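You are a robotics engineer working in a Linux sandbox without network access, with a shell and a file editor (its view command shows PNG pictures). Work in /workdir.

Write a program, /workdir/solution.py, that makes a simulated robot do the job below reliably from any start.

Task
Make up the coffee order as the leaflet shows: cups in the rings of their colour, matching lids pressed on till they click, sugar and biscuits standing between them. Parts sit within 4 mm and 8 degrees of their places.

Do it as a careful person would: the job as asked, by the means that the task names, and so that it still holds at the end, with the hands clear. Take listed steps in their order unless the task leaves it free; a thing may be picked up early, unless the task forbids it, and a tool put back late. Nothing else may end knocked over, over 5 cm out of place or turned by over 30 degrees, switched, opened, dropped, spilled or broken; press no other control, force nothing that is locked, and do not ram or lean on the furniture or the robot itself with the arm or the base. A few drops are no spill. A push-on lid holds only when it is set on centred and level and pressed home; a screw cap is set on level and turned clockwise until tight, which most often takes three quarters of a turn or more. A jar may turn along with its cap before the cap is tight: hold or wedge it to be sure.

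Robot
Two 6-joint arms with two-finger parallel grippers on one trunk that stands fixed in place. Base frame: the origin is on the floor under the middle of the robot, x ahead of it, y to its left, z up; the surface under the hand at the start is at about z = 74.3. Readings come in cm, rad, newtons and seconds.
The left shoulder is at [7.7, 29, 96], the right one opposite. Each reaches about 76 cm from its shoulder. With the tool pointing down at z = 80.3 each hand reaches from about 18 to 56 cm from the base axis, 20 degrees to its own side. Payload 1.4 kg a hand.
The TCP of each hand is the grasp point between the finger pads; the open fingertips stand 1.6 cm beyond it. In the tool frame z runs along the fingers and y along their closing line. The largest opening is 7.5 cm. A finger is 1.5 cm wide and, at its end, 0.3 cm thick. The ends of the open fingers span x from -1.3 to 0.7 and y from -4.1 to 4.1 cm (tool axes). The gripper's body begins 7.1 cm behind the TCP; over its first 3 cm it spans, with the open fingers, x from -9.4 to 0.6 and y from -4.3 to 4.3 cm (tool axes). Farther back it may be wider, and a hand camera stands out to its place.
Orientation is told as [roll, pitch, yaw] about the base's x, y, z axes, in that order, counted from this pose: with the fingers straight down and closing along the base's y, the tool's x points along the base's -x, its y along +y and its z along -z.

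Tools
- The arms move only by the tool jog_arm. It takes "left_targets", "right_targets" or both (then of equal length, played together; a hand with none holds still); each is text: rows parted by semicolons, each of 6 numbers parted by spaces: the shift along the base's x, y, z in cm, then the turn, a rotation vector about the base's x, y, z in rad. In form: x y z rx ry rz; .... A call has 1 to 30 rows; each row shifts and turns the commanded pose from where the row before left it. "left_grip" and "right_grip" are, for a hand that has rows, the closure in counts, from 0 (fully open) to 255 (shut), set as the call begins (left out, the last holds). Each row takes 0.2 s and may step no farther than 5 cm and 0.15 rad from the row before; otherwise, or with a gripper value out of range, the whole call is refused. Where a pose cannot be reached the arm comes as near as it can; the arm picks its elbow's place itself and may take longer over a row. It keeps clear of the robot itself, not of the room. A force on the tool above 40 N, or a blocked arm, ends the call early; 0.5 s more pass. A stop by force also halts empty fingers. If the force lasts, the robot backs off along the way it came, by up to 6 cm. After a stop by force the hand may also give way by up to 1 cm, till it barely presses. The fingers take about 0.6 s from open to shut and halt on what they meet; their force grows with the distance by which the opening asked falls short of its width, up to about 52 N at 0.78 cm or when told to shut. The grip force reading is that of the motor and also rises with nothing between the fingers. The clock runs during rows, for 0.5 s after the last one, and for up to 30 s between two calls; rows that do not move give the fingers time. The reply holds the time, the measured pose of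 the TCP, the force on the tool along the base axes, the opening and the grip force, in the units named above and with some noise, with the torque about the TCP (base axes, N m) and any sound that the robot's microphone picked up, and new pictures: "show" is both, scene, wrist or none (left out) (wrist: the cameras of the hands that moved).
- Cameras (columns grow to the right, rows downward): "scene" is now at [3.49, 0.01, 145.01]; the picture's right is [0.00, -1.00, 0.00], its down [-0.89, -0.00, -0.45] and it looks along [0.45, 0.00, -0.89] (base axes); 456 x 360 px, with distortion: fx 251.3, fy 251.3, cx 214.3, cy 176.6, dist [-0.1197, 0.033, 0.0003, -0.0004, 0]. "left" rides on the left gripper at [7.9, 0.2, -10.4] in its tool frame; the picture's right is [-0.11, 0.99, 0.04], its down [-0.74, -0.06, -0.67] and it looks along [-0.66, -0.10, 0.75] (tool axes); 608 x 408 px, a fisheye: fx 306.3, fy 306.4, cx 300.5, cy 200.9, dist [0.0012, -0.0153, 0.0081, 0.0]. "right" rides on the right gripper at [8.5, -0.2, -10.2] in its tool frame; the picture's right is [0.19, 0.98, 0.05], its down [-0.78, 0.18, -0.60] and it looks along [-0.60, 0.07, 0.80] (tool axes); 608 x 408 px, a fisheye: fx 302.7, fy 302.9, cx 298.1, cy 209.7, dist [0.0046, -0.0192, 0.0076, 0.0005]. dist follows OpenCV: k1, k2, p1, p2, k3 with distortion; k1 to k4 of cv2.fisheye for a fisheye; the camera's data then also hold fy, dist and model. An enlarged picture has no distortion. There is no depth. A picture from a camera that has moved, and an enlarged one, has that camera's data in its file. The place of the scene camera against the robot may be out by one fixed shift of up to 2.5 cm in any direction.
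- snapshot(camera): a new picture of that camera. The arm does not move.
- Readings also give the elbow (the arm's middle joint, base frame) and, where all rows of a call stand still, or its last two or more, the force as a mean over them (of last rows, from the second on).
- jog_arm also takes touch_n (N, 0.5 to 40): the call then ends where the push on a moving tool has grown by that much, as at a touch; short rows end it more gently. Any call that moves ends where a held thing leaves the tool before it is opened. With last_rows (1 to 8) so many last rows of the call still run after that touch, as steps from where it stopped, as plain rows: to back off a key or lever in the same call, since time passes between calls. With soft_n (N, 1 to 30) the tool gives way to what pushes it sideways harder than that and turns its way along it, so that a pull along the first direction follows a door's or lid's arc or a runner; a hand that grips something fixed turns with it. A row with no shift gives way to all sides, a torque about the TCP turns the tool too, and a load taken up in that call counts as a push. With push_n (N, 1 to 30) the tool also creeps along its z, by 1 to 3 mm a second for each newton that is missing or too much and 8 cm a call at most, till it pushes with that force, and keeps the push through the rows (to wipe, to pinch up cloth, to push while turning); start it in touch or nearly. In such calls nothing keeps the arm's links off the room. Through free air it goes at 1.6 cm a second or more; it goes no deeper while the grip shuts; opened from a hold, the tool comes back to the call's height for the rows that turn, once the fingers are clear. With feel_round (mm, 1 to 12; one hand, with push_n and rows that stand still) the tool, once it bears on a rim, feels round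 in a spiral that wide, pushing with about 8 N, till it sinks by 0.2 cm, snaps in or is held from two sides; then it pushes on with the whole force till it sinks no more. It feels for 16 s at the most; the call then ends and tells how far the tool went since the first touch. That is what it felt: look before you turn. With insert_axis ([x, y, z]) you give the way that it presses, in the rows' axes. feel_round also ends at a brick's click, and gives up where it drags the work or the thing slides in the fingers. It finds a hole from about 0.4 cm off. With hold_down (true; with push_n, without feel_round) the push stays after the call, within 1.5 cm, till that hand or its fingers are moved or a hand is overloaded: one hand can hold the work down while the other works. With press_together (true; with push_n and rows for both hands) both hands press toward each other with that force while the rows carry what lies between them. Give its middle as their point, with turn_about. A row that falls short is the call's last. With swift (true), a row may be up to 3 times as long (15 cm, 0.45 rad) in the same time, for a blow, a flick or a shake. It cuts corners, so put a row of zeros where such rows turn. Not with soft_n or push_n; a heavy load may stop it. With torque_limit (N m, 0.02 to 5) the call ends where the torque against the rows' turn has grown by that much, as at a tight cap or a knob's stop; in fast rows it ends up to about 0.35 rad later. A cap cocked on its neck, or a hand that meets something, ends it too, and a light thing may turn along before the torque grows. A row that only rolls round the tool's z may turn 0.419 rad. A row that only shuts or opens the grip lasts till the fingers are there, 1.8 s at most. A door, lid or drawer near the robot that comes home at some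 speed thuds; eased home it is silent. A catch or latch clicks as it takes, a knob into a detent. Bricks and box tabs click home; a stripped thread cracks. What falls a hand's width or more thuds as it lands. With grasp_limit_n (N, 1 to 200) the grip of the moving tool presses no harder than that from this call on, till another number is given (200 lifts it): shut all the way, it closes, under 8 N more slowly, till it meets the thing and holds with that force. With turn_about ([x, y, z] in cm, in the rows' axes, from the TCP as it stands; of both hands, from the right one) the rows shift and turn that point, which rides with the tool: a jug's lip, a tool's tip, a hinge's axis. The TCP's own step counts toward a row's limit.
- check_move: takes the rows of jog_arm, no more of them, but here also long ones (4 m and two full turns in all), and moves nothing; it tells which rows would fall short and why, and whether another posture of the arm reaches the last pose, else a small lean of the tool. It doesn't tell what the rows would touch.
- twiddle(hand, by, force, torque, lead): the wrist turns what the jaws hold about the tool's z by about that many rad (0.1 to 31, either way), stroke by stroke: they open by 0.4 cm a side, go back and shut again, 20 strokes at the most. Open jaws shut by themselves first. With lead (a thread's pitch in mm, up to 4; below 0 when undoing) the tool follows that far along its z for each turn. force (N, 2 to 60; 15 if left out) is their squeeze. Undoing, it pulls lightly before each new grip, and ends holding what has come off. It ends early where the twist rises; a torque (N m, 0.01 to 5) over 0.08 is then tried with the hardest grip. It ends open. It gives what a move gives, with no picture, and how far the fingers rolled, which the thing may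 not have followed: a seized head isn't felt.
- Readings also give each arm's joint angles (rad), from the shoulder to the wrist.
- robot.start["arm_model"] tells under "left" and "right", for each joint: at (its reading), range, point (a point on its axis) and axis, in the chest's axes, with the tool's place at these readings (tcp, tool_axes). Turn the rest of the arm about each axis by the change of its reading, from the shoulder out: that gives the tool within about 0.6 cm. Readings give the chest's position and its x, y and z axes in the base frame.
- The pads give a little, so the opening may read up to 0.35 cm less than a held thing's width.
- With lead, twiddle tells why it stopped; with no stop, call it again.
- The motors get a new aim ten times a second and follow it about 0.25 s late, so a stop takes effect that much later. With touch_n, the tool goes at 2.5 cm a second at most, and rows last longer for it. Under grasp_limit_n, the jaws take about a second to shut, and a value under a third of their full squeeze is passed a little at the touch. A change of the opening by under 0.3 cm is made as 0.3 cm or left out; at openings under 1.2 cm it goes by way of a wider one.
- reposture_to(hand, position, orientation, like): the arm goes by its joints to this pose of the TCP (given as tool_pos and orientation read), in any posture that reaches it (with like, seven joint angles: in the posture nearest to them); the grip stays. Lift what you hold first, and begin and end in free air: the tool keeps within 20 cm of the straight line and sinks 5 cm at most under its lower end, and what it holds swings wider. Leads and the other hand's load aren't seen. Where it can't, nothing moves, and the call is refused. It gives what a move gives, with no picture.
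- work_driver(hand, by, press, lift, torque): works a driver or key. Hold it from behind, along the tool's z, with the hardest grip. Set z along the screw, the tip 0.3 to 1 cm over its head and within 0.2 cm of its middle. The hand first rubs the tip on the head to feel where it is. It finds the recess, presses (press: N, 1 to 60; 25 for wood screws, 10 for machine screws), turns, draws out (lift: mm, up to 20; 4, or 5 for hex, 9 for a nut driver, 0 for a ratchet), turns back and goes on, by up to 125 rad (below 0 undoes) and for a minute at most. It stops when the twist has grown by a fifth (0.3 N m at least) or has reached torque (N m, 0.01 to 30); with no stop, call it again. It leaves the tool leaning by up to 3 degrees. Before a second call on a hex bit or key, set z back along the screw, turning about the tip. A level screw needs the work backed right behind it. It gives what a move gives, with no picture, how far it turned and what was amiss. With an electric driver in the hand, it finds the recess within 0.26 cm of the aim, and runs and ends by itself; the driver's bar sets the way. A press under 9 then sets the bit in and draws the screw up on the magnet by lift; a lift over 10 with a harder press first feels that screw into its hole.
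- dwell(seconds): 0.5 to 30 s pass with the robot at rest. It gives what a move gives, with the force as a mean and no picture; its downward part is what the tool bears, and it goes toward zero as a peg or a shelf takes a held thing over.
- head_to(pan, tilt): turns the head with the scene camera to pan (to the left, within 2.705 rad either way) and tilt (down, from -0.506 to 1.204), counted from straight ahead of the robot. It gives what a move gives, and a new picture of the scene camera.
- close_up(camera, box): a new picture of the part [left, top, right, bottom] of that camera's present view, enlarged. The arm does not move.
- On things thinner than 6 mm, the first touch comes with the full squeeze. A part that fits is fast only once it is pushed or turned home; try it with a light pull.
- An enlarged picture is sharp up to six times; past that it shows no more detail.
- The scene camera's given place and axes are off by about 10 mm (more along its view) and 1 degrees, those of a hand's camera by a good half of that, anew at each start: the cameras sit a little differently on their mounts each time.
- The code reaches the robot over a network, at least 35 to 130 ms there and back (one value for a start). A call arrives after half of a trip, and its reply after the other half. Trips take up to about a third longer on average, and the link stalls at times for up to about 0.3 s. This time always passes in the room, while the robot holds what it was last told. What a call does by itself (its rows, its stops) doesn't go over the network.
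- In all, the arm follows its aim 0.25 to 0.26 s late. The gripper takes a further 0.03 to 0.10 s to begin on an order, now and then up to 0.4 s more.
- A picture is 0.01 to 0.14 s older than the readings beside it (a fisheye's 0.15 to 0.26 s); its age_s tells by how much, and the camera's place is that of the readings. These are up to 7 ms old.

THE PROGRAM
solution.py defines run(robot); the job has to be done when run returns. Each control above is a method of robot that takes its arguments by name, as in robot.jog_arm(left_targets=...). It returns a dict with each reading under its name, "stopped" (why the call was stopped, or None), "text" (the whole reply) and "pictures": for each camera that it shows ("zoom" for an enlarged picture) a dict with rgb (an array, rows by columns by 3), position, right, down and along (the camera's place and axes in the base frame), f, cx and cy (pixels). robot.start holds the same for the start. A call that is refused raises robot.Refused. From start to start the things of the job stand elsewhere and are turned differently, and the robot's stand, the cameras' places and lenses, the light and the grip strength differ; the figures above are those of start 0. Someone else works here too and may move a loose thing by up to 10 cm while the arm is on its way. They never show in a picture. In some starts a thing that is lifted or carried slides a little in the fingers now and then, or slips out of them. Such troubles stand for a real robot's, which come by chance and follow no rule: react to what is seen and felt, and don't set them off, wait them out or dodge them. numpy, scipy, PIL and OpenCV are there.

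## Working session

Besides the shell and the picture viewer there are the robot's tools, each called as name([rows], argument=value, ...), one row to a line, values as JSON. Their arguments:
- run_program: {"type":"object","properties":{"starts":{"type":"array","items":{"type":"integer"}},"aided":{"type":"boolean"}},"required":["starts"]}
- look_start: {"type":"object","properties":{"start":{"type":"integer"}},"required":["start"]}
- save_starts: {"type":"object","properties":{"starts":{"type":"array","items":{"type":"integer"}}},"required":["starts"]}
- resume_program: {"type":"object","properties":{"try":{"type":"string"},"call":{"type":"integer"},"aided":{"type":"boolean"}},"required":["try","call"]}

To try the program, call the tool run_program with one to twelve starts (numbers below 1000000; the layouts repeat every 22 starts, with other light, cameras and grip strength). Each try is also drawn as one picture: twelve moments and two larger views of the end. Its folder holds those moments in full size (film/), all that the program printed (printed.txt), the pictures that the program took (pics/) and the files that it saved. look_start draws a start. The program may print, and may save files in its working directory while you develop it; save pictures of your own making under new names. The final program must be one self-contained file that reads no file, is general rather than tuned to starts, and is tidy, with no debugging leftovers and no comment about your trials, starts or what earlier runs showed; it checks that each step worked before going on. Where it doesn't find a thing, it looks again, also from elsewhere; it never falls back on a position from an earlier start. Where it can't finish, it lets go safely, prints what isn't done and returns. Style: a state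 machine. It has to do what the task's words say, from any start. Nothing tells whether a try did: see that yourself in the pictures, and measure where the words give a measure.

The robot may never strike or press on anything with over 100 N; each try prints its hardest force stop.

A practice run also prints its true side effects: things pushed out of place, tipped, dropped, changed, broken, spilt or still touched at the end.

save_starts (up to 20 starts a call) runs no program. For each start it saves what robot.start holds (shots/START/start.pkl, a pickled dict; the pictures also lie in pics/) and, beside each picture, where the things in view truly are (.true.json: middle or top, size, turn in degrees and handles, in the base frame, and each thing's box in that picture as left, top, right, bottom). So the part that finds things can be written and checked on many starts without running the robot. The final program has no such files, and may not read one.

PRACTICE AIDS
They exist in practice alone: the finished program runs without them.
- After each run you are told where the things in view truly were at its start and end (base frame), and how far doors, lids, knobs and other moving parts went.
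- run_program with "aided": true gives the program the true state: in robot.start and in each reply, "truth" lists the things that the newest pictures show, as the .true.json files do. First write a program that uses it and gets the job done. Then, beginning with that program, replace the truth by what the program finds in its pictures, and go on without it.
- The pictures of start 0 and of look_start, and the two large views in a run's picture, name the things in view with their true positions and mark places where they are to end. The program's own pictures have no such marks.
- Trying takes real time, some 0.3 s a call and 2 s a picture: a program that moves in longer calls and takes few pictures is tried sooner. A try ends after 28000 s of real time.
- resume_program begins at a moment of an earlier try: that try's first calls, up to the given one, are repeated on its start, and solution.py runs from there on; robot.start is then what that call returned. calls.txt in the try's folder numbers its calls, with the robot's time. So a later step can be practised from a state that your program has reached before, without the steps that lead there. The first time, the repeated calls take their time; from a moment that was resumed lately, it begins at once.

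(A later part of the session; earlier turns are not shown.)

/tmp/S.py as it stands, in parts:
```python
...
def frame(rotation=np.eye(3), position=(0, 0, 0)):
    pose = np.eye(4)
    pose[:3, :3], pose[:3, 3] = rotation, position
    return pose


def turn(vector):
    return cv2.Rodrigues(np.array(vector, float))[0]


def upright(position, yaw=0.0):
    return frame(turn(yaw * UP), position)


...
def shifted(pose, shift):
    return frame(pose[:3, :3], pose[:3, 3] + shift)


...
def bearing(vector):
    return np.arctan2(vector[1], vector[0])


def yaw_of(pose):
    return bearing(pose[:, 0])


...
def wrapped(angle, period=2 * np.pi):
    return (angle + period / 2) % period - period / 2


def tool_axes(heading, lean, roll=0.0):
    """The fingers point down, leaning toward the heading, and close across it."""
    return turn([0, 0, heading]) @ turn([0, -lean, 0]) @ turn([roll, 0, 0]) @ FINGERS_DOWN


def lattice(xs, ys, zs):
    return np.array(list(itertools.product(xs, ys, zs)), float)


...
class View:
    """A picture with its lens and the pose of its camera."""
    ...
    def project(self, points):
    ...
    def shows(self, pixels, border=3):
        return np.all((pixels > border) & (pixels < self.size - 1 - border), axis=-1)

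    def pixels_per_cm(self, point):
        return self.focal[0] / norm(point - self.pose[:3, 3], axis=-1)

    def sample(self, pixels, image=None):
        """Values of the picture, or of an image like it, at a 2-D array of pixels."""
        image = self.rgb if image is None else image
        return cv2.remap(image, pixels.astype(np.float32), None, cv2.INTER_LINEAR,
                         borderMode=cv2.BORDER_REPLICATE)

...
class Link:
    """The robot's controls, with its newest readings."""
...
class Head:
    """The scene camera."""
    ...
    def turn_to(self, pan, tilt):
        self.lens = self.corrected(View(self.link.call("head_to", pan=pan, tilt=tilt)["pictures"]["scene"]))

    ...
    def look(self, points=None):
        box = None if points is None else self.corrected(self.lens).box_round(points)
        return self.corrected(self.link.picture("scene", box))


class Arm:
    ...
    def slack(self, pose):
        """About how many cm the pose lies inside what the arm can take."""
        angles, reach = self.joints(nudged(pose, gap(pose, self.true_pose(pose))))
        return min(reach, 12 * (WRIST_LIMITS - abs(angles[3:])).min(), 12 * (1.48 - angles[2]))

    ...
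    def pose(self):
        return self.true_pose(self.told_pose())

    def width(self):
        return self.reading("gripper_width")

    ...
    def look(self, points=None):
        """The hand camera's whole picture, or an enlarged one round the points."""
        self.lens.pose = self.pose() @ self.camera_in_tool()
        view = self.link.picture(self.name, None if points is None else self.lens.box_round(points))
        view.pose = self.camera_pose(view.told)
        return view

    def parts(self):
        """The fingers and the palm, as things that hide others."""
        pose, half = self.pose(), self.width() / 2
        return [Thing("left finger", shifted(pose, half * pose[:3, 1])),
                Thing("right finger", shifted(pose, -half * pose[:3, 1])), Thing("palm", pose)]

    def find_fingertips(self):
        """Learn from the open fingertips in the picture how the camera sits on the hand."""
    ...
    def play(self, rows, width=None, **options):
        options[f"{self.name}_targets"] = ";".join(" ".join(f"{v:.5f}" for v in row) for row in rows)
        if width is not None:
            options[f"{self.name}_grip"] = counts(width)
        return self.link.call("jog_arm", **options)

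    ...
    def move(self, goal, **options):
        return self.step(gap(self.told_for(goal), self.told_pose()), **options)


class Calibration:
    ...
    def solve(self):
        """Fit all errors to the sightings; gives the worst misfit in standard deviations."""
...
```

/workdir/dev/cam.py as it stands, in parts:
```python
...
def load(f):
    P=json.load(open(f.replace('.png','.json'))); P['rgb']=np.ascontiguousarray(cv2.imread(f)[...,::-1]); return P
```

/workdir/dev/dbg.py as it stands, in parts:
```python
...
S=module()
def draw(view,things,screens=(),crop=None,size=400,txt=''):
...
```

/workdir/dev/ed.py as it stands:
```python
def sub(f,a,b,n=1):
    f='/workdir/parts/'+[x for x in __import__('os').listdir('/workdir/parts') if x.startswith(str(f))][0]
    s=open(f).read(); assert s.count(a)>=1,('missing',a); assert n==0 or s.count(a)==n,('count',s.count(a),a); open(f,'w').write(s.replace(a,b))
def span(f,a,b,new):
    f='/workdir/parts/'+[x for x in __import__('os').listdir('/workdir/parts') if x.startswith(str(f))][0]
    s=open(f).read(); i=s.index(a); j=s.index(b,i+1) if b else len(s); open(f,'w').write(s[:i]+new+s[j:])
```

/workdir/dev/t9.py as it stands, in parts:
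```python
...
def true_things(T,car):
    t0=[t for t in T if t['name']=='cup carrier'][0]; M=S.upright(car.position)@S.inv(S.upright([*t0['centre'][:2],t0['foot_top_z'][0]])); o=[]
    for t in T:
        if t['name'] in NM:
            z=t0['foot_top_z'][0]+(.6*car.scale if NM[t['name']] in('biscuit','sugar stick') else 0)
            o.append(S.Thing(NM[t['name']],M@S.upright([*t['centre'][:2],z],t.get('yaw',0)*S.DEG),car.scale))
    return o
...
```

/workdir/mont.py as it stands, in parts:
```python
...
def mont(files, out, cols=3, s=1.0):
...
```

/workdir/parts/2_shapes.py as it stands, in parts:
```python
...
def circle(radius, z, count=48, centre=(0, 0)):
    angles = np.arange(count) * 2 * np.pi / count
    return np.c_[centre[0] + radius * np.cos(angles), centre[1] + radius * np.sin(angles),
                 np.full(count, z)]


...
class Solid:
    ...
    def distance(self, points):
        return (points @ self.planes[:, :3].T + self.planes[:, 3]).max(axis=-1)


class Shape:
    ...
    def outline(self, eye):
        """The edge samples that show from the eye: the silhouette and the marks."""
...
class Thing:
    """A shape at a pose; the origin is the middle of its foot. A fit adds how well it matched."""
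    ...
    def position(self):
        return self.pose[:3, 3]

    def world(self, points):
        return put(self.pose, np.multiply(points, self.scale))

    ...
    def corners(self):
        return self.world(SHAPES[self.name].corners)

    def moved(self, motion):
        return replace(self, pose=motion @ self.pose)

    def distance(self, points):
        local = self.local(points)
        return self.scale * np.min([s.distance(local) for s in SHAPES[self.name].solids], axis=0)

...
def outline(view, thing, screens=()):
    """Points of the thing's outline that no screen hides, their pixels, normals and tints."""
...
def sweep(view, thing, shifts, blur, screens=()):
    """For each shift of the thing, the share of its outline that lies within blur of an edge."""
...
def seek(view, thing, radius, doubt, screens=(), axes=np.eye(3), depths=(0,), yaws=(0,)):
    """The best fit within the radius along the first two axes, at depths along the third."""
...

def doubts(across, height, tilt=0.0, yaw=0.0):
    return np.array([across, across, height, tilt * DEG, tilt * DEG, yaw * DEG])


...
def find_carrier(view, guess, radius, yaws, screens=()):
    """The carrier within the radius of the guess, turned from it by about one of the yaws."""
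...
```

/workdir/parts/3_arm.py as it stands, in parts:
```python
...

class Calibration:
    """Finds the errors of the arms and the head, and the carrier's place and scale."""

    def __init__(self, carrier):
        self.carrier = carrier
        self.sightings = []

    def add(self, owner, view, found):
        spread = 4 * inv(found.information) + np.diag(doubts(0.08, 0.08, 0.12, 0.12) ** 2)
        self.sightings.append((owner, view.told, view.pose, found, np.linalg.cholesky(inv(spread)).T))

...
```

View /workdir/start0/pics/000_scene.png

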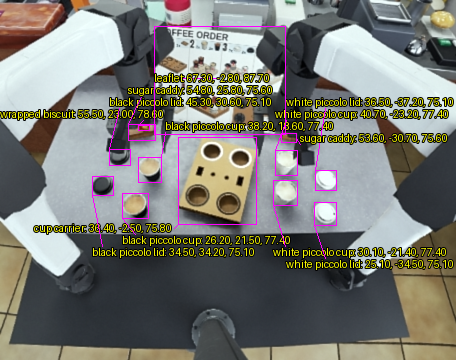

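```bash
cd /workdir && ls runs shots v dev /tmp/*.pkl | head -120; cat dev/exp.py; cat mont.py; cd dev && export OMP_NUM_THREADS=1 && cat > t10.py <<'E'
from dbg import *
D=pickle.load(open('/tmp/cal.pkl','rb'))
ims=[]
for s in (2,3,5):
    V,car,T=D[s]
    for v in V['scene']: ims.append(draw(v,[],size=456))
mont(ims,'/workdir/v/a.png',3)
E
python3 t10.py
```

```text
/tmp/cal.pkl

dev:
__pycache__
cam.py
dbg.py
ed.py
exp.py
fit.py
kin.py
t1.py
t2.py
t3.py
t4.py
t5.py
t6.py
t7.py
t8.py
t9.py

runs:
002_start0
004_start0
004_start1
005_start0
006_start2
006_start3
006_start4
006_start5
006_start6
006_start8

shots:
0
1
2
22
23
27
3
30
4
44
45
5
6
7
8
9

v:
a.png
b.png
import pickle,time
from kin import *
np.set_printoptions(precision=3,suppress=True,linewidth=200)
class Rig:
    def __init__(s,robot):
        s.robot=robot; s.r=robot.start; s.log=[]; s.n=0
        s.kin={h:Kin(robot.start,h) for h in('left','right')} if 'arm_model' in robot.start else None
        s.cmd={h:s.pose(h) for h in('left','right')}
        s.rec('start',{},robot.start)
    def rec(s,name,kw,r):
        s.log.append((name,kw,r))
    def save(s): pickle.dump(s.log,open('log.pkl','wb'))
    def call(s,name,**kw):
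        r=getattr(s.robot,name)(**kw); s.rec(name,kw,r)
        if 'left_tool_pos' in r: s.r=r
        return r
    def pose(s,h): return np.array(s.r[h+'_tool_pos']),rpy(s.r[h+'_orientation'])
    def rows(s,h,p,R,step=3.,n=None):
        p0,R0=s.cmd[h]; d=np.array(p)-p0; w=logr(R@R0.T)
        n=n or max(1,int(np.ceil(max(np.linalg.norm(d)/step,np.linalg.norm(w)/.12))))
        s.cmd[h]=(np.array(p,float),R)
        return [np.r_[d,w]/n]*n
    def go(s,h,p,R=None,step=3.,hold=1,**kw):
        R=s.cmd[h][1] if R is None else R
        rows=s.rows(h,p,R,step)+[np.zeros(6)]*hold
        if 'grip' in kw: kw[h+'_grip']=kw.pop('grip')
        kw[h+'_targets']=txt(rows)
        return s.call('jog_arm',**kw)
    def rel(s,h,d,**kw): return s.go(h,s.cmd[h][0]+d,**kw)
    def err(s,h):
        p,R=s.pose(h); return np.r_[p-s.cmd[h][0],np.degrees(logr(R@s.cmd[h][1].T))]
def txt(rows): return ';'.join(' '.join('%.5f'%v for v in r) for r in rows)
import sys, cv2, numpy as np
def mont(files, out, cols=3, s=1.0):
    ims=[cv2.imread(f) if isinstance(f,str) else f for f in files]
    ims=[cv2.resize(i,None,fx=s,fy=s,interpolation=cv2.INTER_CUBIC if s>1 else cv2.INTER_AREA) for i in ims]
    h=max(i.shape[0] for i in ims); w=max(i.shape[1] for i in ims)
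    rows=(len(ims)+cols-1)//cols
    M=np.zeros((rows*h,cols*w,3),np.uint8)
    for k,i in enumerate(ims):
        M[k//cols*h:k//cols*h+i.shape[0],k%cols*w:k%cols*w+i.shape[1]]=i
    cv2.imwrite(out,M)
if __name__=='__main__':
    mont(sys.argv[4:],sys.argv[1],int(sys.argv[2]),float(sys.argv[3]))
```

View /workdir/v/a.png

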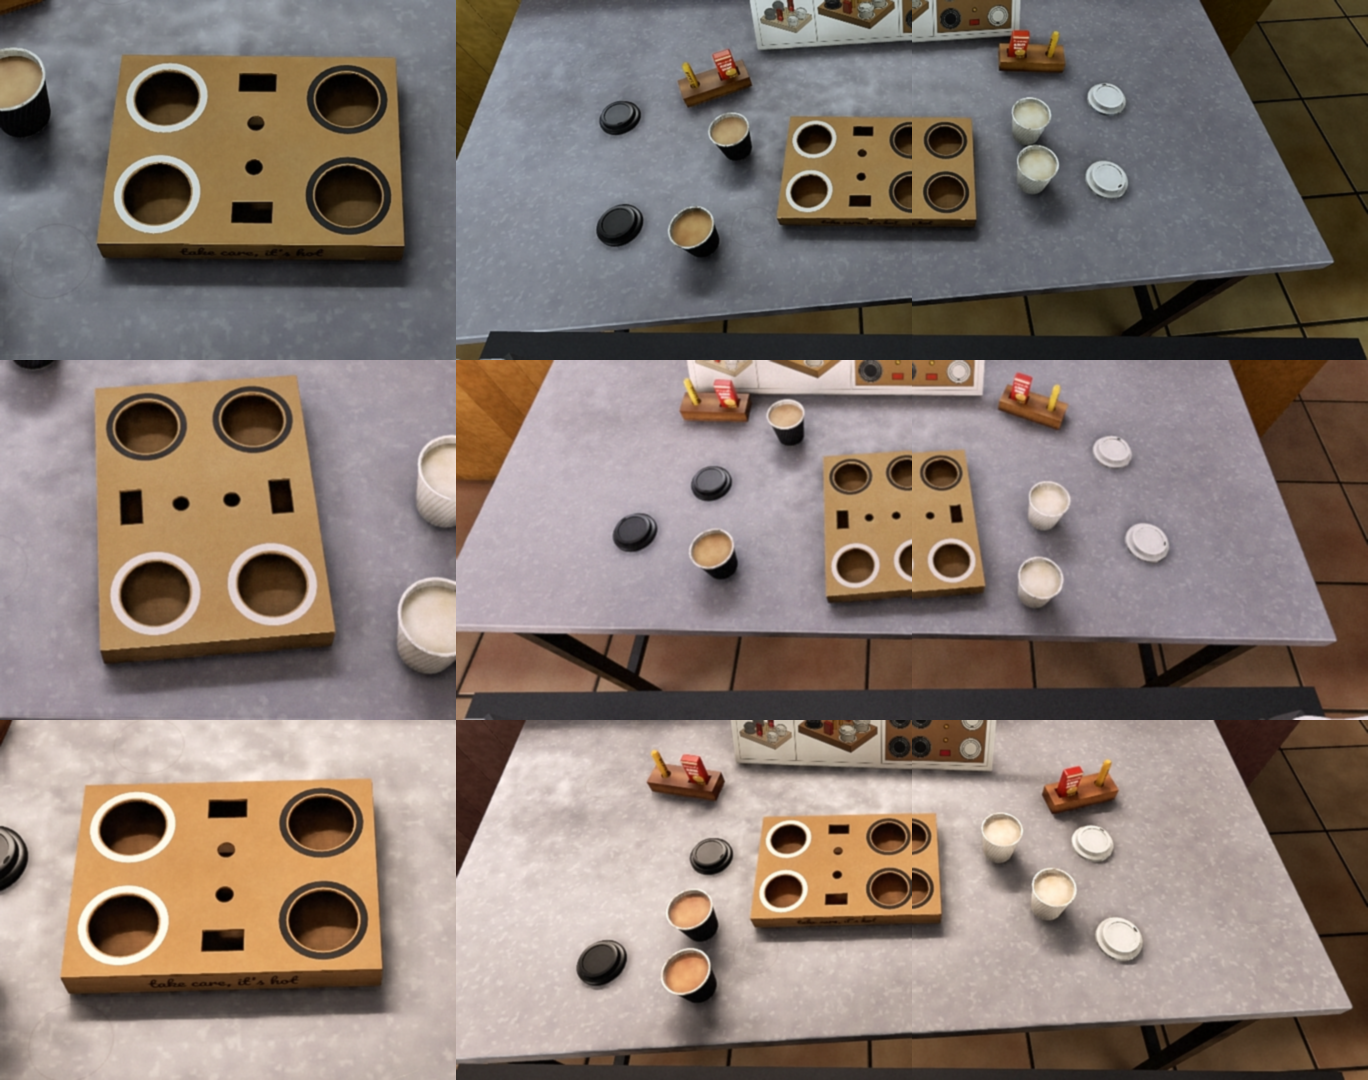

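```bash
cd /workdir/dev && export OMP_NUM_THREADS=1 && cat > t10.py <<'E'
from t9 import *
import json
for s in range(10):
    T=json.load(open(f'/workdir/shots/{s}/pics/000_scene.true.json'))
    T=T if isinstance(T,list) else T.get('things',T)
    print(s,[{k:v for k,v in t.items() if k not in('box','name')} for t in T if t['name']=='leaflet'],[t['centre'][:2] for t in T if 'caddy' in t['name']])
for s,(V,car,T) in D.items():
    o={}
    for t in true_things(T,car):
        v=V['scene'][1 if t.position[1]>0 else 2]
        sp=S.lattice(np.arange(26,60.),np.arange(-45,45.),[car.position[2]]); px=v.project(sp); tab=np.median(v.sample(px[v.shows(px)][None])[0],axis=0)
        h={'cup':5.3,'lid':1.5,'caddy':2.6,'stick':6,'biscuit':7}[t.kind]
        P=t.world(S.circle(.25 if t.kind in('stick','biscuit') else .8,h,8)); c=np.median(v.sample(v.project(P)[None])[0],axis=0)/tab
        o.setdefault(t.name,[]).append('%.2f/%.2f/%.2f'%(c.mean(),(c[0]-c[2])/(c[0]+c[2]),(c[0]-c[1])/(c[0]+c[1])))
    print(s,tab,{k:o[k] for k in sorted(o)})
E
python3 t10.py
```

```text
0 [{'centre': [67.3, -2.8, 87.7], 'size': [42.5, 19.5, 26.8], 'yaw': -99.0, 'tilt': 0, 'foot_top_z': [74.3, 101.1]}] [[54.8, 25.8], [53.6, -30.7]]
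1 [] [[58.7, 33.4], [62.0, -13.3]]
2 [] [[63.4, -15.7]]
3 [] [[65.1, -19.9]]
4 [{'centre': [66.1, -1.1, 86.8], 'size': [39.3, 18.0, 24.8], 'yaw': -88.0, 'tilt': 0, 'foot_top_z': [74.4, 99.2]}] [[51.7, 25.1], [53.8, -29.0]]
5 [] [[62.1, 34.1]]
6 [{'centre': [75.2, -9.1, 87.3], 'size': [44.4, 20.4, 28.0], 'yaw': -89.0, 'tilt': 0, 'foot_top_z': [73.3, 101.4]}] [[55.7, -33.3]]
7 [{'centre': [66.2, 0.4, 87.9], 'size': [45.3, 20.8, 28.6], 'yaw': -100.0, 'tilt': 0, 'foot_top_z': [73.6, 102.2]}] [[53.3, 28.1], [46.7, -28.7]]
8 [{'centre': [68.4, 2.9, 86.9], 'size': [43.8, 20.1, 27.6], 'yaw': -90.0, 'tilt': 0, 'foot_top_z': [73.0, 100.7]}] [[55.9, 33.4], [53.8, -22.0]]
9 [{'centre': [70.2, 5.8, 85.9], 'size': [39.4, 18.1, 24.9], 'yaw': -93.0, 'tilt': 0, 'foot_top_z': [73.4, 98.3]}] [[53.9, 23.1], [54.2, -23.4]]
2 [105.02 108.05 114.76] {'biscuit': ['1.15/0.27/0.20', '0.74/0.79/0.57'], 'black cup': ['1.02/0.30/0.09', '1.17/0.21/0.06'], 'black lid': ['0.40/-0.04/-0.04', '0.77/-0.06/-0.04'], 'sugar stick': ['0.99/0.62/0.08', '1.07/0.66/0.11'], 'white cup': ['1.71/0.09/0.01', '1.74/0.09/0.01'], 'white lid': ['1.80/0.01/-0.01', '1.83/0.01/-0.01']}
3 [150.05 140.31 146.98] {'biscuit': ['1.02/0.23/0.21', '0.77/0.50/0.47'], 'black cup': ['0.99/0.24/0.06', '1.11/0.16/0.03'], 'black lid': ['0.48/-0.05/-0.04', '0.71/-0.05/-0.04'], 'sugar stick': ['0.89/0.43/0.05', '1.07/0.39/0.05'], 'white cup': ['1.47/0.07/0.01', '1.53/0.06/0.01'], 'white lid': ['1.48/0.01/-0.00', '1.48/0.01/-0.00']}
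4 [104.88 106.09  95.16] {'biscuit': ['1.53/0.01/0.08', '0.68/0.67/0.65'], 'black cup': ['1.25/0.19/0.08', '1.34/0.15/0.06'], 'black lid': ['0.44/-0.06/-0.01', '0.82/-0.07/-0.01'], 'sugar stick': ['0.97/0.54/0.10', '0.99/0.62/0.12'], 'white cup': ['1.72/0.05/-0.00', '1.76/0.04/-0.00'], 'white lid': ['1.77/-0.03/-0.02', '1.82/-0.03/-0.02']}
5 [185.64 169.3  162.95] {'biscuit': ['0.84/0.28/0.24', '0.57/0.68/0.59'], 'black cup': ['0.90/0.25/0.09', '0.96/0.21/0.07'], 'black lid': ['0.33/0.02/-0.01', '0.70/-0.00/-0.02'], 'sugar stick': ['0.66/0.59/0.10', '0.67/0.64/0.15'], 'white cup': ['1.34/0.04/-0.01', '1.35/0.03/-0.01'], 'white lid': ['1.37/-0.02/-0.02', '1.38/-0.02/-0.02']}
6 [175.04 153.29 150.85] {'biscuit': ['1.02/0.15/0.11', '0.57/0.66/0.53'], 'black cup': ['0.90/0.17/0.06', '0.95/0.13/0.05'], 'black lid': ['0.36/0.02/0.00', '0.79/0.01/-0.01'], 'sugar stick': ['0.69/0.56/0.09', '0.73/0.62/0.09'], 'white cup': ['1.24/0.03/-0.01', '1.27/0.02/-0.01'], 'white lid': ['1.49/-0.03/-0.03', '1.48/-0.03/-0.03']}
8 [152.95 144.38 146.55] {'biscuit': ['1.28/-0.03/0.10', '0.61/0.51/0.58'], 'black cup': ['1.07/0.10/0.05', '1.17/0.02/0.03'], 'black lid': ['0.36/-0.15/-0.04', '0.70/-0.15/-0.04'], 'sugar stick': ['1.00/0.42/0.04', '0.86/0.55/0.05'], 'white cup': ['1.22/0.01/-0.02', '1.24/0.00/-0.03'], 'white lid': ['1.28/-0.04/-0.04', '1.33/-0.04/-0.04']}
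```

```bash
cd /workdir/dev && export OMP_NUM_THREADS=1 && python3 - <<'E'
from ed import *
sub(2,'''def doubts(across''','''def scan(view, thing, spots, turns, screens, count):
    """The best fits of the thing at the spots, in one of the turns, with their clearness."""
    spots = spots[view.shows(view.project(spots))]
    if not len(spots):
        return []
    tiles = (spots[:, :2] // 14) @ (1, 100)
    scores = np.zeros((len(turns), len(spots)))
    for (i, rotation), tile in itertools.product(enumerate(turns), np.unique(tiles)):
        near = spots[tiles == tile]
        sample = replace(thing, pose=frame(rotation, near.mean(axis=0)))
        scores[i, tiles == tile] = sweep(view, sample, near - sample.position, 0.35)
    found = []
    for _ in range(count):
        i, best = np.unravel_index(scores.argmax(), scores.shape)
        scores[:, norm(spots - spots[best], axis=1) < 3] = -1
        candidate = replace(thing, pose=frame(turns[i], spots[best]))
        candidate = fit(view, candidate, doubts(1, 0.05, 0, 15 * (len(turns) > 1)), screens, window=0.6)
        found.append((candidate.match * sweep(view, candidate, np.zeros((1, 3)), 0.1, screens)[0], candidate))
    return sorted(found, key=lambda entry: -entry[0])


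def foot_shade(view, thing, screens=()):
    """The brightness of the thing's lower part against what lies round the thing."""
    points, pixels, normals, _ = outline(view, thing, screens)
    steps = normals * view.pixels_per_cm(thing.position)
    inside, outside = view.sample(np.array([pixels - 0.3 * steps, pixels + 1.2 * steps])).mean(axis=2)
    return np.median(inside[points[:, 2] <= np.quantile(points[:, 2], 0.25)]) / np.median(outside)


def doubts(across''')
E
cat > t11.py <<'E'
from t9 import *
import time
for s,(V,car,T) in D.items():
    TT=true_things(T,car); t0=time.time()
    for v,sg in zip(V['scene'][1:],(1,-1)):
        known=[car]; out=[]
        for name,z,yaws,n,keep in (('caddy',0,np.arange(0,180,12),3,1),('white cup',0,[0],5,2),('white lid',0,[0],4,2),('biscuit',.6,np.arange(0,180,30),3,1),('sugar stick',.6,[0],3,1)):
            sp=S.lattice(np.arange(18,70,.6),sg*np.arange(0,56,.6),[car.position[2]+z*car.scale])
            for k in known:
                if z==0 or k.name!='caddy': sp=sp[k.distance(sp+[0,0,.3])>1.5]
            F=S.scan(v,S.Thing(name,np.eye(4),car.scale),sp,[S.turn([0,0,y*S.DEG]) for y in yaws],known,n)
            o=[]
            for c,f in F:
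                t=min([t for t in TT if t.kind==f.kind],key=lambda t:S.norm(t.position-f.position)); d=S.norm(t.position-f.position)
                o.append(('%.2f[%.1f %s%.2f]'%(c,d,t.name[0],S.foot_shade(v,f,known))) if d<1.5 else '%.2f'%c)
            known+=[f for c,f in F[:keep]]; out.append(f.kind+' '+' '.join(o))
        print(s,' | '.join(out))
    print(time.time()-t0)
E
python3 t11.py
```

```text
Traceback (most recent call last):
  File "/workdir/dev/t11.py", line 14, in <module>
    t=min([t for t in TT if t.kind==f.kind],key=lambda t:S.norm(t.position-f.position)); d=S.norm(t.position-f.position)
ValueError: min() iterable argument is empty
```

```bash
cd /workdir/dev && export OMP_NUM_THREADS=1 && sed -i 's/t=min(\[t for t in TT if t.kind==f.kind\],/t=min([t for t in TT if t.kind==f.kind] or TT,/' t11.py && python3 t11.py
```

```text
2 caddy 0.59 0.21 0.15 | cup 0.65[0.1 b0.03] 0.57[0.1 b0.04] 0.23 0.19 0.13 | lid 0.99[0.0 b0.09] 0.99[0.0 b0.07] 0.33 0.00 | biscuit 0.63[0.6 b0.39] 0.15 0.15 | stick 0.88[0.1 s0.64] 0.22 0.17
2 caddy 0.53 0.21 0.17 | cup 0.87[0.1 w0.92] 0.59[0.2 w0.68] 0.52 0.49 0.25 | lid 0.69[0.1 w1.36] 0.68[0.2 w1.26] 0.00 0.00 | biscuit 0.64[0.5 b0.53] 0.13 0.11 | stick 0.77[0.2 s0.92] 0.25 0.17
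1.976680040359497
3 caddy 0.49 0.16 0.07[0.7 b0.88] | cup 0.68[0.2 b0.10] 0.56[0.3 b0.06] 0.25 0.21 0.17 | lid 0.97[0.2 b0.25] 0.94[0.2 b0.30] 0.45 0.00 | biscuit 0.53[0.5 b0.48] 0.13 0.06 | stick 0.87[0.4 s0.69] 0.27 0.20
3 caddy 0.56 0.18[1.4 b0.55] 0.12 | cup 0.81[0.2 w0.88] 0.68[0.2 w0.92] 0.51 0.47 0.19 | lid 0.77[0.6 w1.19] 0.65[0.6 w1.36] 0.27 0.00 | biscuit 0.58[0.8 b0.52] 0.30 0.16 | stick 0.96[0.5 s1.02] 0.32 0.18
1.8803672790527344
4 caddy 0.45 0.16 0.12 | cup 0.80[0.1 b0.09] 0.64[0.1 b0.09] 0.18 0.18 0.13 | lid 0.86[0.2 b0.18] 0.79[0.2 b0.15] 0.00 0.00 | biscuit 0.39[1.0 b0.48] 0.27 0.10 | stick 0.83[0.3 s0.65] 0.14 0.10
4 caddy 0.39 0.09 0.08 | cup 0.83[0.1 w0.94] 0.81[0.1 w1.15] 0.48 0.44 0.23 | lid 0.75[0.1 w1.33] 0.70[0.1 w1.63] 0.35 0.00 | biscuit 0.24[0.6 b0.73] 0.09 0.09 | stick 0.61[0.2 s0.72] 0.41[1.1 s0.60] 0.09
1.9110617637634277
5 caddy 0.44 0.11 0.10 | cup 0.68[0.0 b0.05] 0.24 0.24 0.21 0.14 | lid 1.00[0.1 b0.14] 0.98[0.1 b0.25] 0.50 0.31 | biscuit 0.65[0.2 b0.23] 0.16 0.08 | stick 0.64[0.1 s0.41] 0.11 0.11Traceback (most recent call last):
  File "/workdir/dev/t11.py", line 15, in <module>
    o.append(('%.2f[%.1f %s%.2f]'%(c,d,t.name[0],S.foot_shade(v,f,known))) if d<1.5 else '%.2f'%c)
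                                                 ~~~~~~~~~~~~^^^^^^^^^^^
  File "/tmp/S.py", line 471, in foot_shade
    inside, outside = view.sample(np.array([pixels - 0.3 * steps, pixels + 1.2 * steps])).mean(axis=2)
                      ~~~~~~~~~~~^^^^^^^^^^^^^^^^^^^^^^^^^^^^^^^^^^^^^^^^^^^^^^^^^^^^^^^^
  File "/tmp/S.py", line 125, in sample
    return cv2.remap(image, pixels.astype(np.float32), None, cv2.INTER_LINEAR,
           ~~~~~~~~~^^^^^^^^^^^^^^^^^^^^^^^^^^^^^^^^^^^^^^^^^^^^^^^^^^^^^^^^^^
                     borderMode=cv2.BORDER_REPLICATE)
                     ^^^^^^^^^^^^^^^^^^^^^^^^^^^^^^^^
cv2.error: OpenCV(4.12.0) /io/opencv/modules/imgproc/src/imgwarp.cpp:1703: error: (-215:Assertion failed) !_map1.empty() in function 'remap'
```

```bash
cd /workdir && cat > parts/4_plan.py <<'E'
# ---------------------------------------------------------------- planning

@dataclass(frozen=True)
class Handling:
    """How a kind of part is held: the TCP's height on it, its width there, the squeeze in N."""
    height: float
    width: float
    squeeze: float


# In the order of the leaflet's steps.
HANDLING = {
    "cup": Handling(CUP_HEIGHT - 0.3, 2 * CUP_RADIUS, 10),
    "lid": Handling(LID_SHOULDER + FINGERTIP + 0.15, 2 * DOME_RADIUS, 10),
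    "stick": Handling(STICK_LENGTH - 1.6, 2 * STICK_RADIUS, 6),
    "biscuit": Handling(BISCUIT_LENGTH - 1.6, 2 * BISCUIT_HALF[0], 6),
}
LID_OVERLAP = 0.5
TRAVEL_HEIGHT = 10.0
LEANS = np.array([15, 20, 25, 30, 34, 38, 42]) * DEG
CAMERA_POINTS = np.vstack([lattice((8, 9.2, 10.4), (-1.2, 0, 1.2), (-12.2, -11, -9.8)),
                           lattice((1, 3, 5, 7), (-1, 1), (-11,)),
                           lattice((-9.4, -4.4, 0.6), (-6.5, -3, 0, 3, 6.5), (-6.5,))])


@dataclass(eq=False)
class Seat:
    """Where a part belongs, in the carrier's axes, and the part once it is there."""
    name: str
    at: np.ndarray
    part: Thing = None
    tries: int = 0

    @property
    def kind(self):
        return self.name.split()[-1]


def seats_of_the_order():
    seats = []
    for side in (1, -1):
        for end, colour in ((1, "white"), (-1, "black")):
            ring = np.array([end * RING_AT[0], side * RING_AT[1], CARRIER_FLOOR])
            seats.append(Seat(f"{colour} cup", ring))
            seats.append(Seat(f"{colour} lid", ring + (CUP_HEIGHT - LID_OVERLAP) * UP))
        seats.append(Seat("sugar stick", np.array([0, side * HOLE_AT, CARRIER_FLOOR])))
        seats.append(Seat("biscuit", np.array([0, side * SLOT_AT, CARRIER_FLOOR])))
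    return seats


@dataclass
class Plan:
    """An arm takes the part with the tool at grasp and lets go of it with the tool at release."""
    merit: float
    arm: Arm
    part: Thing
    grasp: np.ndarray
    release: np.ndarray
    seat: Seat = None


def opening_for(part):
    return min(OPENING, HANDLING[part.kind].width * part.scale + 2.0)


def tool_on(part, foot, heading, lean):
    """The tool's pose on the part standing at foot, with the fingers' lowest corners on its axis."""
    axes = tool_axes(heading, lean)
    ahead = axes @ (0.6, 0, FINGERTIP) * (1, 1, 0) * (part.kind == "lid")
    return frame(axes, foot + HANDLING[part.kind].height * part.scale * UP - ahead)


def clearance(tool, opening, obstacles):
    """The least distance from the fingers, the palm and the hand camera to the obstacles."""
    fingers = [lattice(np.linspace(back, front, 4), np.array([1, -1]) * (opening / 2 + thickness), (z,))
               for z, back, front, thickness in FINGER]
    points = put(tool, np.vstack(fingers + [CAMERA_POINTS]))
    near = [thing for thing in obstacles if thing.distance(tool[:3, 3]) < 18]
    return min([thing.distance(points).min() for thing in near], default=np.inf)


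def raised(tool, foot, table):
    """The tool's pose once it has lifted a part from foot to the height of travel."""
    return shifted(tool, (table + TRAVEL_HEIGHT - foot[2]) * UP)


def best_stance(arm, part, pose, lean, obstacles, table):
    """The merit and the tool's pose of the best heading for the part at this pose."""
    foot = pose[:3, 3]
    outward = bearing(foot - arm.shoulder)
    if part.kind == "biscuit":
        swerves = wrapped(yaw_of(pose) + np.array([90, -90]) * DEG - outward)
    else:
        swerves = np.array(sorted(range(-96, 97, 12), key=abs)) * DEG
    best = (-np.inf, None)
    for swerve in swerves:
        merit = 2.0 - 0.5 * abs(swerve)
        if merit <= best[0]:
            continue
        tool = tool_on(part, foot, outward + swerve, lean)
        merit = min(merit, arm.slack(raised(tool, foot, table)) - 0.3, arm.slack(tool) - 0.3)
        if merit > best[0]:
            merit = min(merit, 1.5 * (clearance(tool, opening_for(part), obstacles) - 0.3))
            best = max(best, (merit, tool), key=lambda stance: stance[0])
    return best


def plan_move(arm, part, goal, things, table):
    """The best way for the arm to take the part to the goal; its merit is below 0 if none works."""
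    obstacles = [thing for thing in things if thing is not part]
    beside_goal = [thing for thing in obstacles if thing.kind != "cup" or thing.distance(goal[:3, 3]) > 0]
    best = Plan(-np.inf, arm, part, None, None)
    for lean in sorted(LEANS, key=lambda lean: abs(lean - 20 * DEG)):
        limit = 2.0 - abs(lean / DEG - 20) / 15
        if limit > best.merit:
            taking, grasp = best_stance(arm, part, part.pose, lean, obstacles, table)
            leaving, release = best_stance(arm, part, goal, lean, beside_goal, table)
            best = max(best, Plan(min(limit, taking, leaving), arm, part, grasp, release),
                       key=lambda plan: plan.merit)
    return best


E
cat > parts/5_job.py <<'E'
# ---------------------------------------------------------------- the job

TABLE_GUESS = 74.0
CARRIER_BOX = lattice((-15, 15), (-15, 15), (0, 8))
# Where a hand looks at the carrier from: its offset from it, on its own side, lean and swerve.
LOOKOUTS = [((-14, 12, 23), 10, 0), ((-10, 30, 17), 25, 17), ((6, 30, 17), 25, 0), ((2, 16, 15), 25, 17),
            ((-8, 7, 14), 25, -17), ((-12, -4, 15), 25, 0), ((-6, 5, 21), 5, 17)]


class State(Enum):
    CALIBRATE = auto()
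    SURVEY = auto()
    CHOOSE = auto()
    APPROACH = auto()
    GRASP = auto()
    CARRY = auto()
    INSERT = auto()
    RELEASE = auto()
    GIVE_UP = auto()
    DONE = auto()


class Job:
    """The state machine: each state has a method of its name that gives the next state."""

    def __init__(self, robot):
        self.link = Link(robot)
        self.head = Head(self.link)
        self.arms = [Arm(self.link, name) for name in ("left", "right")]
        self.seats = seats_of_the_order()
        self.carrier = None
        self.loose = []
        self.plan = None
        self.held = None

    def run(self):
        state = State.CALIBRATE
        while state is not State.DONE:
            state = getattr(self, state.name.lower())()

    @property
    def table(self):
        return self.carrier.position[2]

    def seated(self, carrier):
        return [seat.part.moved(carrier.pose) for seat in self.seats if seat.part]

    def things(self):
        return [self.carrier] + self.seated(self.carrier) + self.loose

    def park(self):
        for arm in self.arms:
            rest = frame(tool_axes(0.5 * arm.side, 0), (20, 48 * arm.side, 100))
            if norm(gap(rest, arm.pose())) > 4:
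                arm.move(rest, width=OPENING)

    def calibrate(self):
        self.park()
        self.head.turn_to(0.0, 1.0)
        guess = Thing("carrier", upright((42, 0, TABLE_GUESS)))
        found = find_carrier(self.head.lens, guess, 24, np.arange(0, 360, 6) * DEG)
        view = self.head.look(found.position + CARRIER_BOX)
        found = fit(view, found, doubts(2, 2, 4, 4))
        eye = view.pose[:3, 3]
        scale = (eye[2] - TABLE_GUESS) / (eye[2] - found.position[2])
        calibration = Calibration(
            Thing("carrier", upright(eye + scale * (found.position - eye), yaw_of(found.pose)), scale))
        calibration.add(self.head, view, found)
        for arm in self.arms:
            for offset, lean, swerve in LOOKOUTS:
                middle = calibration.carrier.position
                place = middle + np.multiply(offset, (1, arm.side, 1))
                outward = bearing(place - arm.shoulder)
                heading = bearing(middle - place) + arm.side * swerve * DEG
                heading = np.clip(heading, outward - 1.2, outward + 1.2)
                poses = [frame(tool_axes(heading, more * DEG), place) for more in range(lean, 50, 3)]
                arm.move(max(poses, key=lambda pose: min(arm.slack(pose), 1.0)), rest=3)
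                if arm.fingertips_match < 0.85:
                    arm.find_fingertips()
                view = arm.look()
                found = find_carrier(view, calibration.carrier, 7, np.array([-5, 0, 5]) * DEG, arm.parts())
                if found.match > 0.55:
                    calibration.add(arm, view, found)
                    calibration.solve()
            self.park()
        self.carrier = calibration.carrier
        return State.SURVEY

    def survey(self):
        self.park()
        self.loose = []
        for side in (1, -1):
            view = self.head.look(lattice((18, 72), (-side, 51 * side), (self.table, self.table + 5)))
            spots = lattice(np.arange(18, 70, 0.6), side * np.arange(0, 56, 0.6), (self.table,))
            colour = "black" if side > 0 else "white"
            for name, yaws, count in (("caddy", range(0, 180, 12), 1), (f"{colour} cup", [0], 2), (f"{colour} lid", [0], 2),
                                      ("biscuit", range(0, 180, 30), 1), ("sugar stick", [0], 1)):
                sample = Thing(name, np.eye(4), self.carrier.scale)
                racked = sample.kind in ("stick", "biscuit")
                free = spots + racked * CADDY_FLOOR * sample.scale * UP
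                for thing in self.things():
                    if not (racked and thing.kind == "caddy"):
                        free = free[thing.distance(free + 0.3 * UP) > 1.5]
                if name != "caddy":
                    count = min(count, sum(seat.name == name and not seat.part for seat in self.seats))
                if count:
                    found = scan(view, sample, free, [turn(yaw * DEG * UP) for yaw in yaws], self.things(), count + 3)
                    self.loose += [thing for clearness, thing in found[:count] if clearness > (0.2 if name == "biscuit" else 0.35)]
        return State.CHOOSE

    def choose(self):
        for kind in HANDLING:
            seats = [seat for seat in self.seats if seat.kind == kind and not seat.part and seat.tries < 2]
            plans = []
            for seat, part, arm in itertools.product(seats, self.loose, self.arms):
                if part.name == seat.name:
                    goal = frame(self.carrier.pose[:3, :3], self.carrier.world(seat.at))
                    plans.append(replace(plan_move(arm, part, goal, self.things(), self.table), seat=seat))
            plans = [max([plan for plan in plans if plan.seat is seat], key=lambda plan: plan.merit)
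                     for seat in {plan.seat: 0 for plan in plans}]
            plans = [plan for plan in plans if plan.merit > 0]
            if plans:
                self.plan = min(plans, key=lambda plan: plan.merit)
                self.plan.seat.tries += 1
                return State.APPROACH
        return State.GIVE_UP

    def screens(self):
        return self.plan.arm.parts() + [thing for thing in self.things() if thing is not self.plan.part]

    def sight(self, thing, radius, doubt):
        arm = self.plan.arm
        view = arm.look((thing.corners()[:, None] + lattice((-1, 1), (-1, 1), (0,)) * radius).reshape(-1, 3))
        return seek(view, thing, radius, doubt, self.screens())

    def approach(self):
        plan, arm = self.plan, self.plan.arm
        part, tool = plan.part, plan.grasp
        arm.move(shifted(raised(tool, part.position, self.table), 2 * UP * (part.kind == "lid")), width=opening_for(part))
        over = (part.corners()[:, 2].max() + FINGERTIP + 1.3 - tool[2, 3]) * UP
        for radius in (1.5, 0.6):
            arm.move(shifted(tool, over), pace=2, rest=3)
            found = self.sight(part, radius, doubts(1, 0.25, 0, 15 * (part.kind == "biscuit")))
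            if found.match < 0.3:
                arm.move(raised(tool, part.position, self.table))
                return State.SURVEY
            part, tool = found, found.pose @ inv(part.pose) @ tool
            over = over - 0.5 * UP
        plan.grasp, self.held = tool, part.moved(inv(tool))
        return State.GRASP

    def grasp(self):
        plan, arm = self.plan, self.plan.arm
        arm.lower(plan.grasp)
        self.held = self.held.moved(inv(arm.pose()) @ plan.grasp)
        self.check_held()
        arm.play(np.zeros((6, 6)), width=0, grasp_limit_n=HANDLING[plan.part.kind].squeeze)
        self.held.pose[1, 3] = 0
        self.check_held()
        arm.move(raised(plan.grasp, plan.part.position, self.table), pace=1.5, rest=3)
        self.check_held()
        if arm.width() < 0.5:
            arm.play(np.zeros((1, 6)), width=OPENING)
            return State.SURVEY
        return State.CARRY

    def check_held(self):
        tool = self.plan.arm.pose()
        found = self.sight(self.held.moved(tool), 0.5, doubts(0.3, 0.3, 3, 3 * (self.held.kind == "biscuit")))
        self.held = found.moved(inv(tool))

    def carry(self):
        plan, arm = self.plan, self.plan.arm
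        arm.move(raised(plan.release, self.carrier.world(plan.seat.at), self.table), pace=2.5)
        return State.INSERT

    def aim(self, carrier):
        """The tool's pose that stands the held part upright in its seat."""
        yaw = yaw_of(self.plan.release @ self.held.pose)
        if self.held.kind == "biscuit":
            yaw -= wrapped(yaw - yaw_of(carrier.pose), np.pi)
        axes = carrier.pose[:3, :3] @ turn((yaw - yaw_of(carrier.pose)) * UP)
        return frame(axes, carrier.world(self.plan.seat.at)) @ inv(self.held.pose)

    def insert(self):
        plan, arm = self.plan, self.plan.arm
        depth = LID_OVERLAP if self.held.kind == "lid" else (CARRIER_TOP - CARRIER_FLOOR) * self.carrier.scale
        carrier = self.carrier
        for gap_left in (1.5, 0.5):
            arm.lower(shifted(self.aim(carrier), (depth + gap_left) * UP), stride=1.5)
            arm.play(np.zeros((1, 6)))
            self.check_held()
            screens = arm.parts() + [self.held.moved(arm.pose())] + self.seated(carrier)
            carrier = fit(arm.look(), carrier, doubts(0.4, 0.3, 0.7, 0.7), screens, window=0.7)
        arm.lower(self.aim(carrier), stride=0.4)
        if self.held.kind == "lid":
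            self.check_held()
            for force in (8, 16, 28):
                reply = arm.play(np.zeros((8, 6)), push_n=force, insert_axis=[0, 0, -1])
                if "click" in reply["text"]:
                    break
        self.check_held()
        return State.RELEASE

    def release(self):
        plan, arm = self.plan, self.plan.arm
        arm.play(np.zeros((3, 6)), width=opening_for(plan.part))
        tool = arm.pose()
        arm.move(shifted(tool, 5 * UP), pace=1.5, rest=3)
        part = self.sight(self.held.moved(tool), 0.5, doubts(0.3, 0.3, 3, 3 * (self.held.kind == "biscuit")))
        arm.look()
        plan.seat.part = replace(plan.part, pose=frame(position=plan.seat.at * part.scale))
        arm.move(raised(plan.release, self.carrier.world(plan.seat.at), self.table + 2))
        self.held = None
        return State.SURVEY

    def give_up(self):
        print("Not done:", ", ".join(seat.name for seat in self.seats if not seat.part))
        return State.DONE


def run(robot):
    Job(robot).run()
E
cd dev && python3 - <<'E'
from ed import *
sub(3,'''

class Calibration:''','''
    def lower(self, goal, stride=0.8, give=0.5):
        """Go straight down to the goal, step by step; gives the height over it where it ends.

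        It ends early where something holds the tool back by the give.
        """
        height, lag = self.pose()[2, 3] - goal[2, 3], 0.0
        while height > 0.08 and lag < give:
            wanted = max(height - stride, 0.0)
            stopped = self.move(shifted(goal, wanted * UP), pace=1.0, rest=0)["stopped"]
            height = self.pose()[2, 3] - goal[2, 3]
            lag = np.inf if stopped else max(0.0, lag + height - wanted - 0.05)
        return height


class Calibration:''')
E
cat > /workdir/dev/tail.py <<'E'


# ================= DEBUG TAIL
import pickle, time, traceback, copy, os
_LOG = []
_T0 = time.time()
_OUT = []
def _note(*a):
    _OUT.append(" ".join(str(x) for x in a))
class _Robot:
    def __init__(s, r):
        s.r = r; s.start = r.start; s.Refused = r.Refused; s.n = 0; s.truth = r.start.get("truth")
    def __getattr__(s, name):
        def f(**k):
            r = getattr(s.r, name)(**k); s.n += 1
            s.truth = r.get("truth", s.truth)
            _LOG.append(("call", s.n, name, k, {a: b for a, b in r.items() if a != "pictures"}))
            return r
        return f
def _plain(t):
    return dict(name=t.name, pose=t.pose.copy(), scale=t.scale, match=t.match, seen=t.seen)
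_depth = [0]; _VIEWS = {}
def _wrap(name):
    g = globals(); f = g[name]
    import inspect; sig = inspect.signature(f)
    def w(*a, **k):
        _depth[0] += 1
        try: r = f(*a, **k)
        finally: _depth[0] -= 1
        if not _depth[0]:
            b = sig.bind(*a, **k).arguments; v = a[0]
            res = [(c, _plain(t)) for c, t in r] if isinstance(r, list) else _plain(r)
            _LOG.append((name, v.n, v.pose.copy(), _plain(a[1]), [_plain(t) for t in b.get("screens", ())], res, b.get("doubt")))
        return r
    g[name] = w
for _n in ("fit", "seek", "scan", "find_carrier"): _wrap(_n)
_vi = View.__init__
def _view_init(s, p):
    _vi(s, p); s.n = len(_VIEWS); _VIEWS[s.n] = (_R[0].n, p)
View.__init__ = _view_init
_R = [None]
def _state(name):
    f = getattr(Job, name)
    def w(s):
        p = s.plan
        _LOG.append(("state", _R[0].n, name, p and dict(merit=p.merit, arm=p.arm.name, part=_plain(p.part), grasp=p.grasp, release=p.release, seat=p.seat and p.seat.at),
                     s.carrier and _plain(s.carrier), [(a.errors.copy(), a.mount.copy(), a.told_mount.copy(), a.fingertips_match) for a in s.arms], [_plain(t) for t in s.loose]))
        if _STOP(s, name): return State.DONE
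        return f(s)
    setattr(Job, name, w)
for _s in State:
    if _s is not State.DONE: _state(_s.name.lower())
def _STOP(s, name): return False
def run(robot):
    _R[0] = _Robot(robot)
    try: Job(_R[0]).run()
    except Exception: traceback.print_exc(limit=-4, file=__import__("sys").stdout)
    finally:
        pickle.dump((_LOG, _VIEWS, robot.start), open("log.pkl", "wb"))
        print("calls", _R[0].n, "views", len(_VIEWS), "real %.0f cpu %.0f" % (time.time() - _T0, time.process_time()))
E
cat > /workdir/mk.sh <<'E'
#!/bin/sh
# mk.sh [final|extra.py]
cd /workdir
if [ "$1" = final ]; then cat parts/*.py > solution.py; else cat parts/*.py dev/tail.py $1 > solution.py; fi
python3 -c "import ast;ast.parse(open('solution.py').read())" && wc -l solution.py
E
chmod +x /workdir/mk.sh; /workdir/mk.sh; df -h /workdir | tail -1
cat > t12.py <<'E'
from t9 import *
import time
class Fake: pass
for s,(V,car,T) in D.items():
    R=Fake(); R.start=pickle.load(open(f'/workdir/shots/{s}/start.pkl','rb'))
    j=S.Job(R); j.carrier=car; j.park=lambda:0; it=iter(V['scene'][1:]); j.head.look=lambda p:next(it)
    t0=time.time(); j.survey(); print(s,len(j.loose),'%.1f'%(time.time()-t0),end=' ')
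    while j.choose() is S.State.APPROACH:
        p=j.plan; print('%s %s %.1f l%.0f;'%(p.part.name[0]+p.part.kind[0],p.arm.name[0],p.merit,np.degrees(np.arccos(-p.grasp[2,2]))),end=' ')
        j.loose.remove(p.part); p.seat.part=S.replace(p.part,pose=S.frame(position=p.seat.at*car.scale))
    print('%.1f'%(time.time()-t0),end=' '); j.give_up()
E
OMP_NUM_THREADS=1 python3 t12.py
```

```text
1159 solution.py
/dev/vda        252G  2.1G   80G   3% /
2 14 2.0 wc l 1.3 l30; wc r 1.6 l25; bc l 1.6 l15; bc l 1.6 l15; wl r 1.3 l30; wl r 2.0 l20; bl l 2.0 l20; bl l 2.0 l20; ss l 1.4 l15; ss r 1.1 l34; bb r 1.1 l34; 8.7 Not done: biscuit
3 14 2.0 bc l 1.3 l30; wc r 1.7 l20; wc r 1.7 l20; bc l 1.7 l20; bl l 1.7 l25; wl r 2.0 l20; wl r 2.0 l20; bl l 2.0 l20; ss l 1.1 l34; ss r 1.1 l34; bb l 1.0 l34; bb r 0.2 l42; 7.3 Not done: 
4 14 1.9 wc r 1.9 l20; wc r 1.9 l20; bc l 1.9 l20; bc l 1.8 l20; wl r 2.0 l20; bl l 2.0 l20; wl r 2.0 l20; bl l 2.0 l20; ss l 1.8 l20; ss r 1.7 l20; bb r 1.3 l20; bb l 1.2 l30; 5.9 Not done: 
5 14 2.0 wc l 1.0 l34; wc r 1.1 l30; bc l 1.7 l25; bc l 1.7 l25; wl r 0.5 l42; wl r 1.3 l30; bl l 2.0 l20; bl l 2.0 l20; ss l 1.3 l30; ss r 1.3 l30; bb l 1.3 l30; bb r 1.1 l34; 9.0 Not done: 
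6 14 2.0 bc l 1.3 l30; wc r 1.7 l25; wc r 1.7 l15; bc l 1.7 l15; bl l 1.3 l30; wl r 2.0 l20; wl r 2.0 l20; bl l 2.0 l20; ss r 1.5 l25; ss l 1.3 l30; bb r 1.1 l34; 8.6 Not done: biscuit
8 14 2.0 wc r 2.0 l20; bc l 2.0 l20; wc r 2.0 l20; bc l 2.0 l20; wl r 2.0 l20; bl l 2.0 l20; wl r 2.0 l20; bl l 2.0 l20; ss l 2.0 l20; ss r 1.8 l20; bb l 1.7 l20; bb r 1.6 l25; 6.1 Not done: 
```

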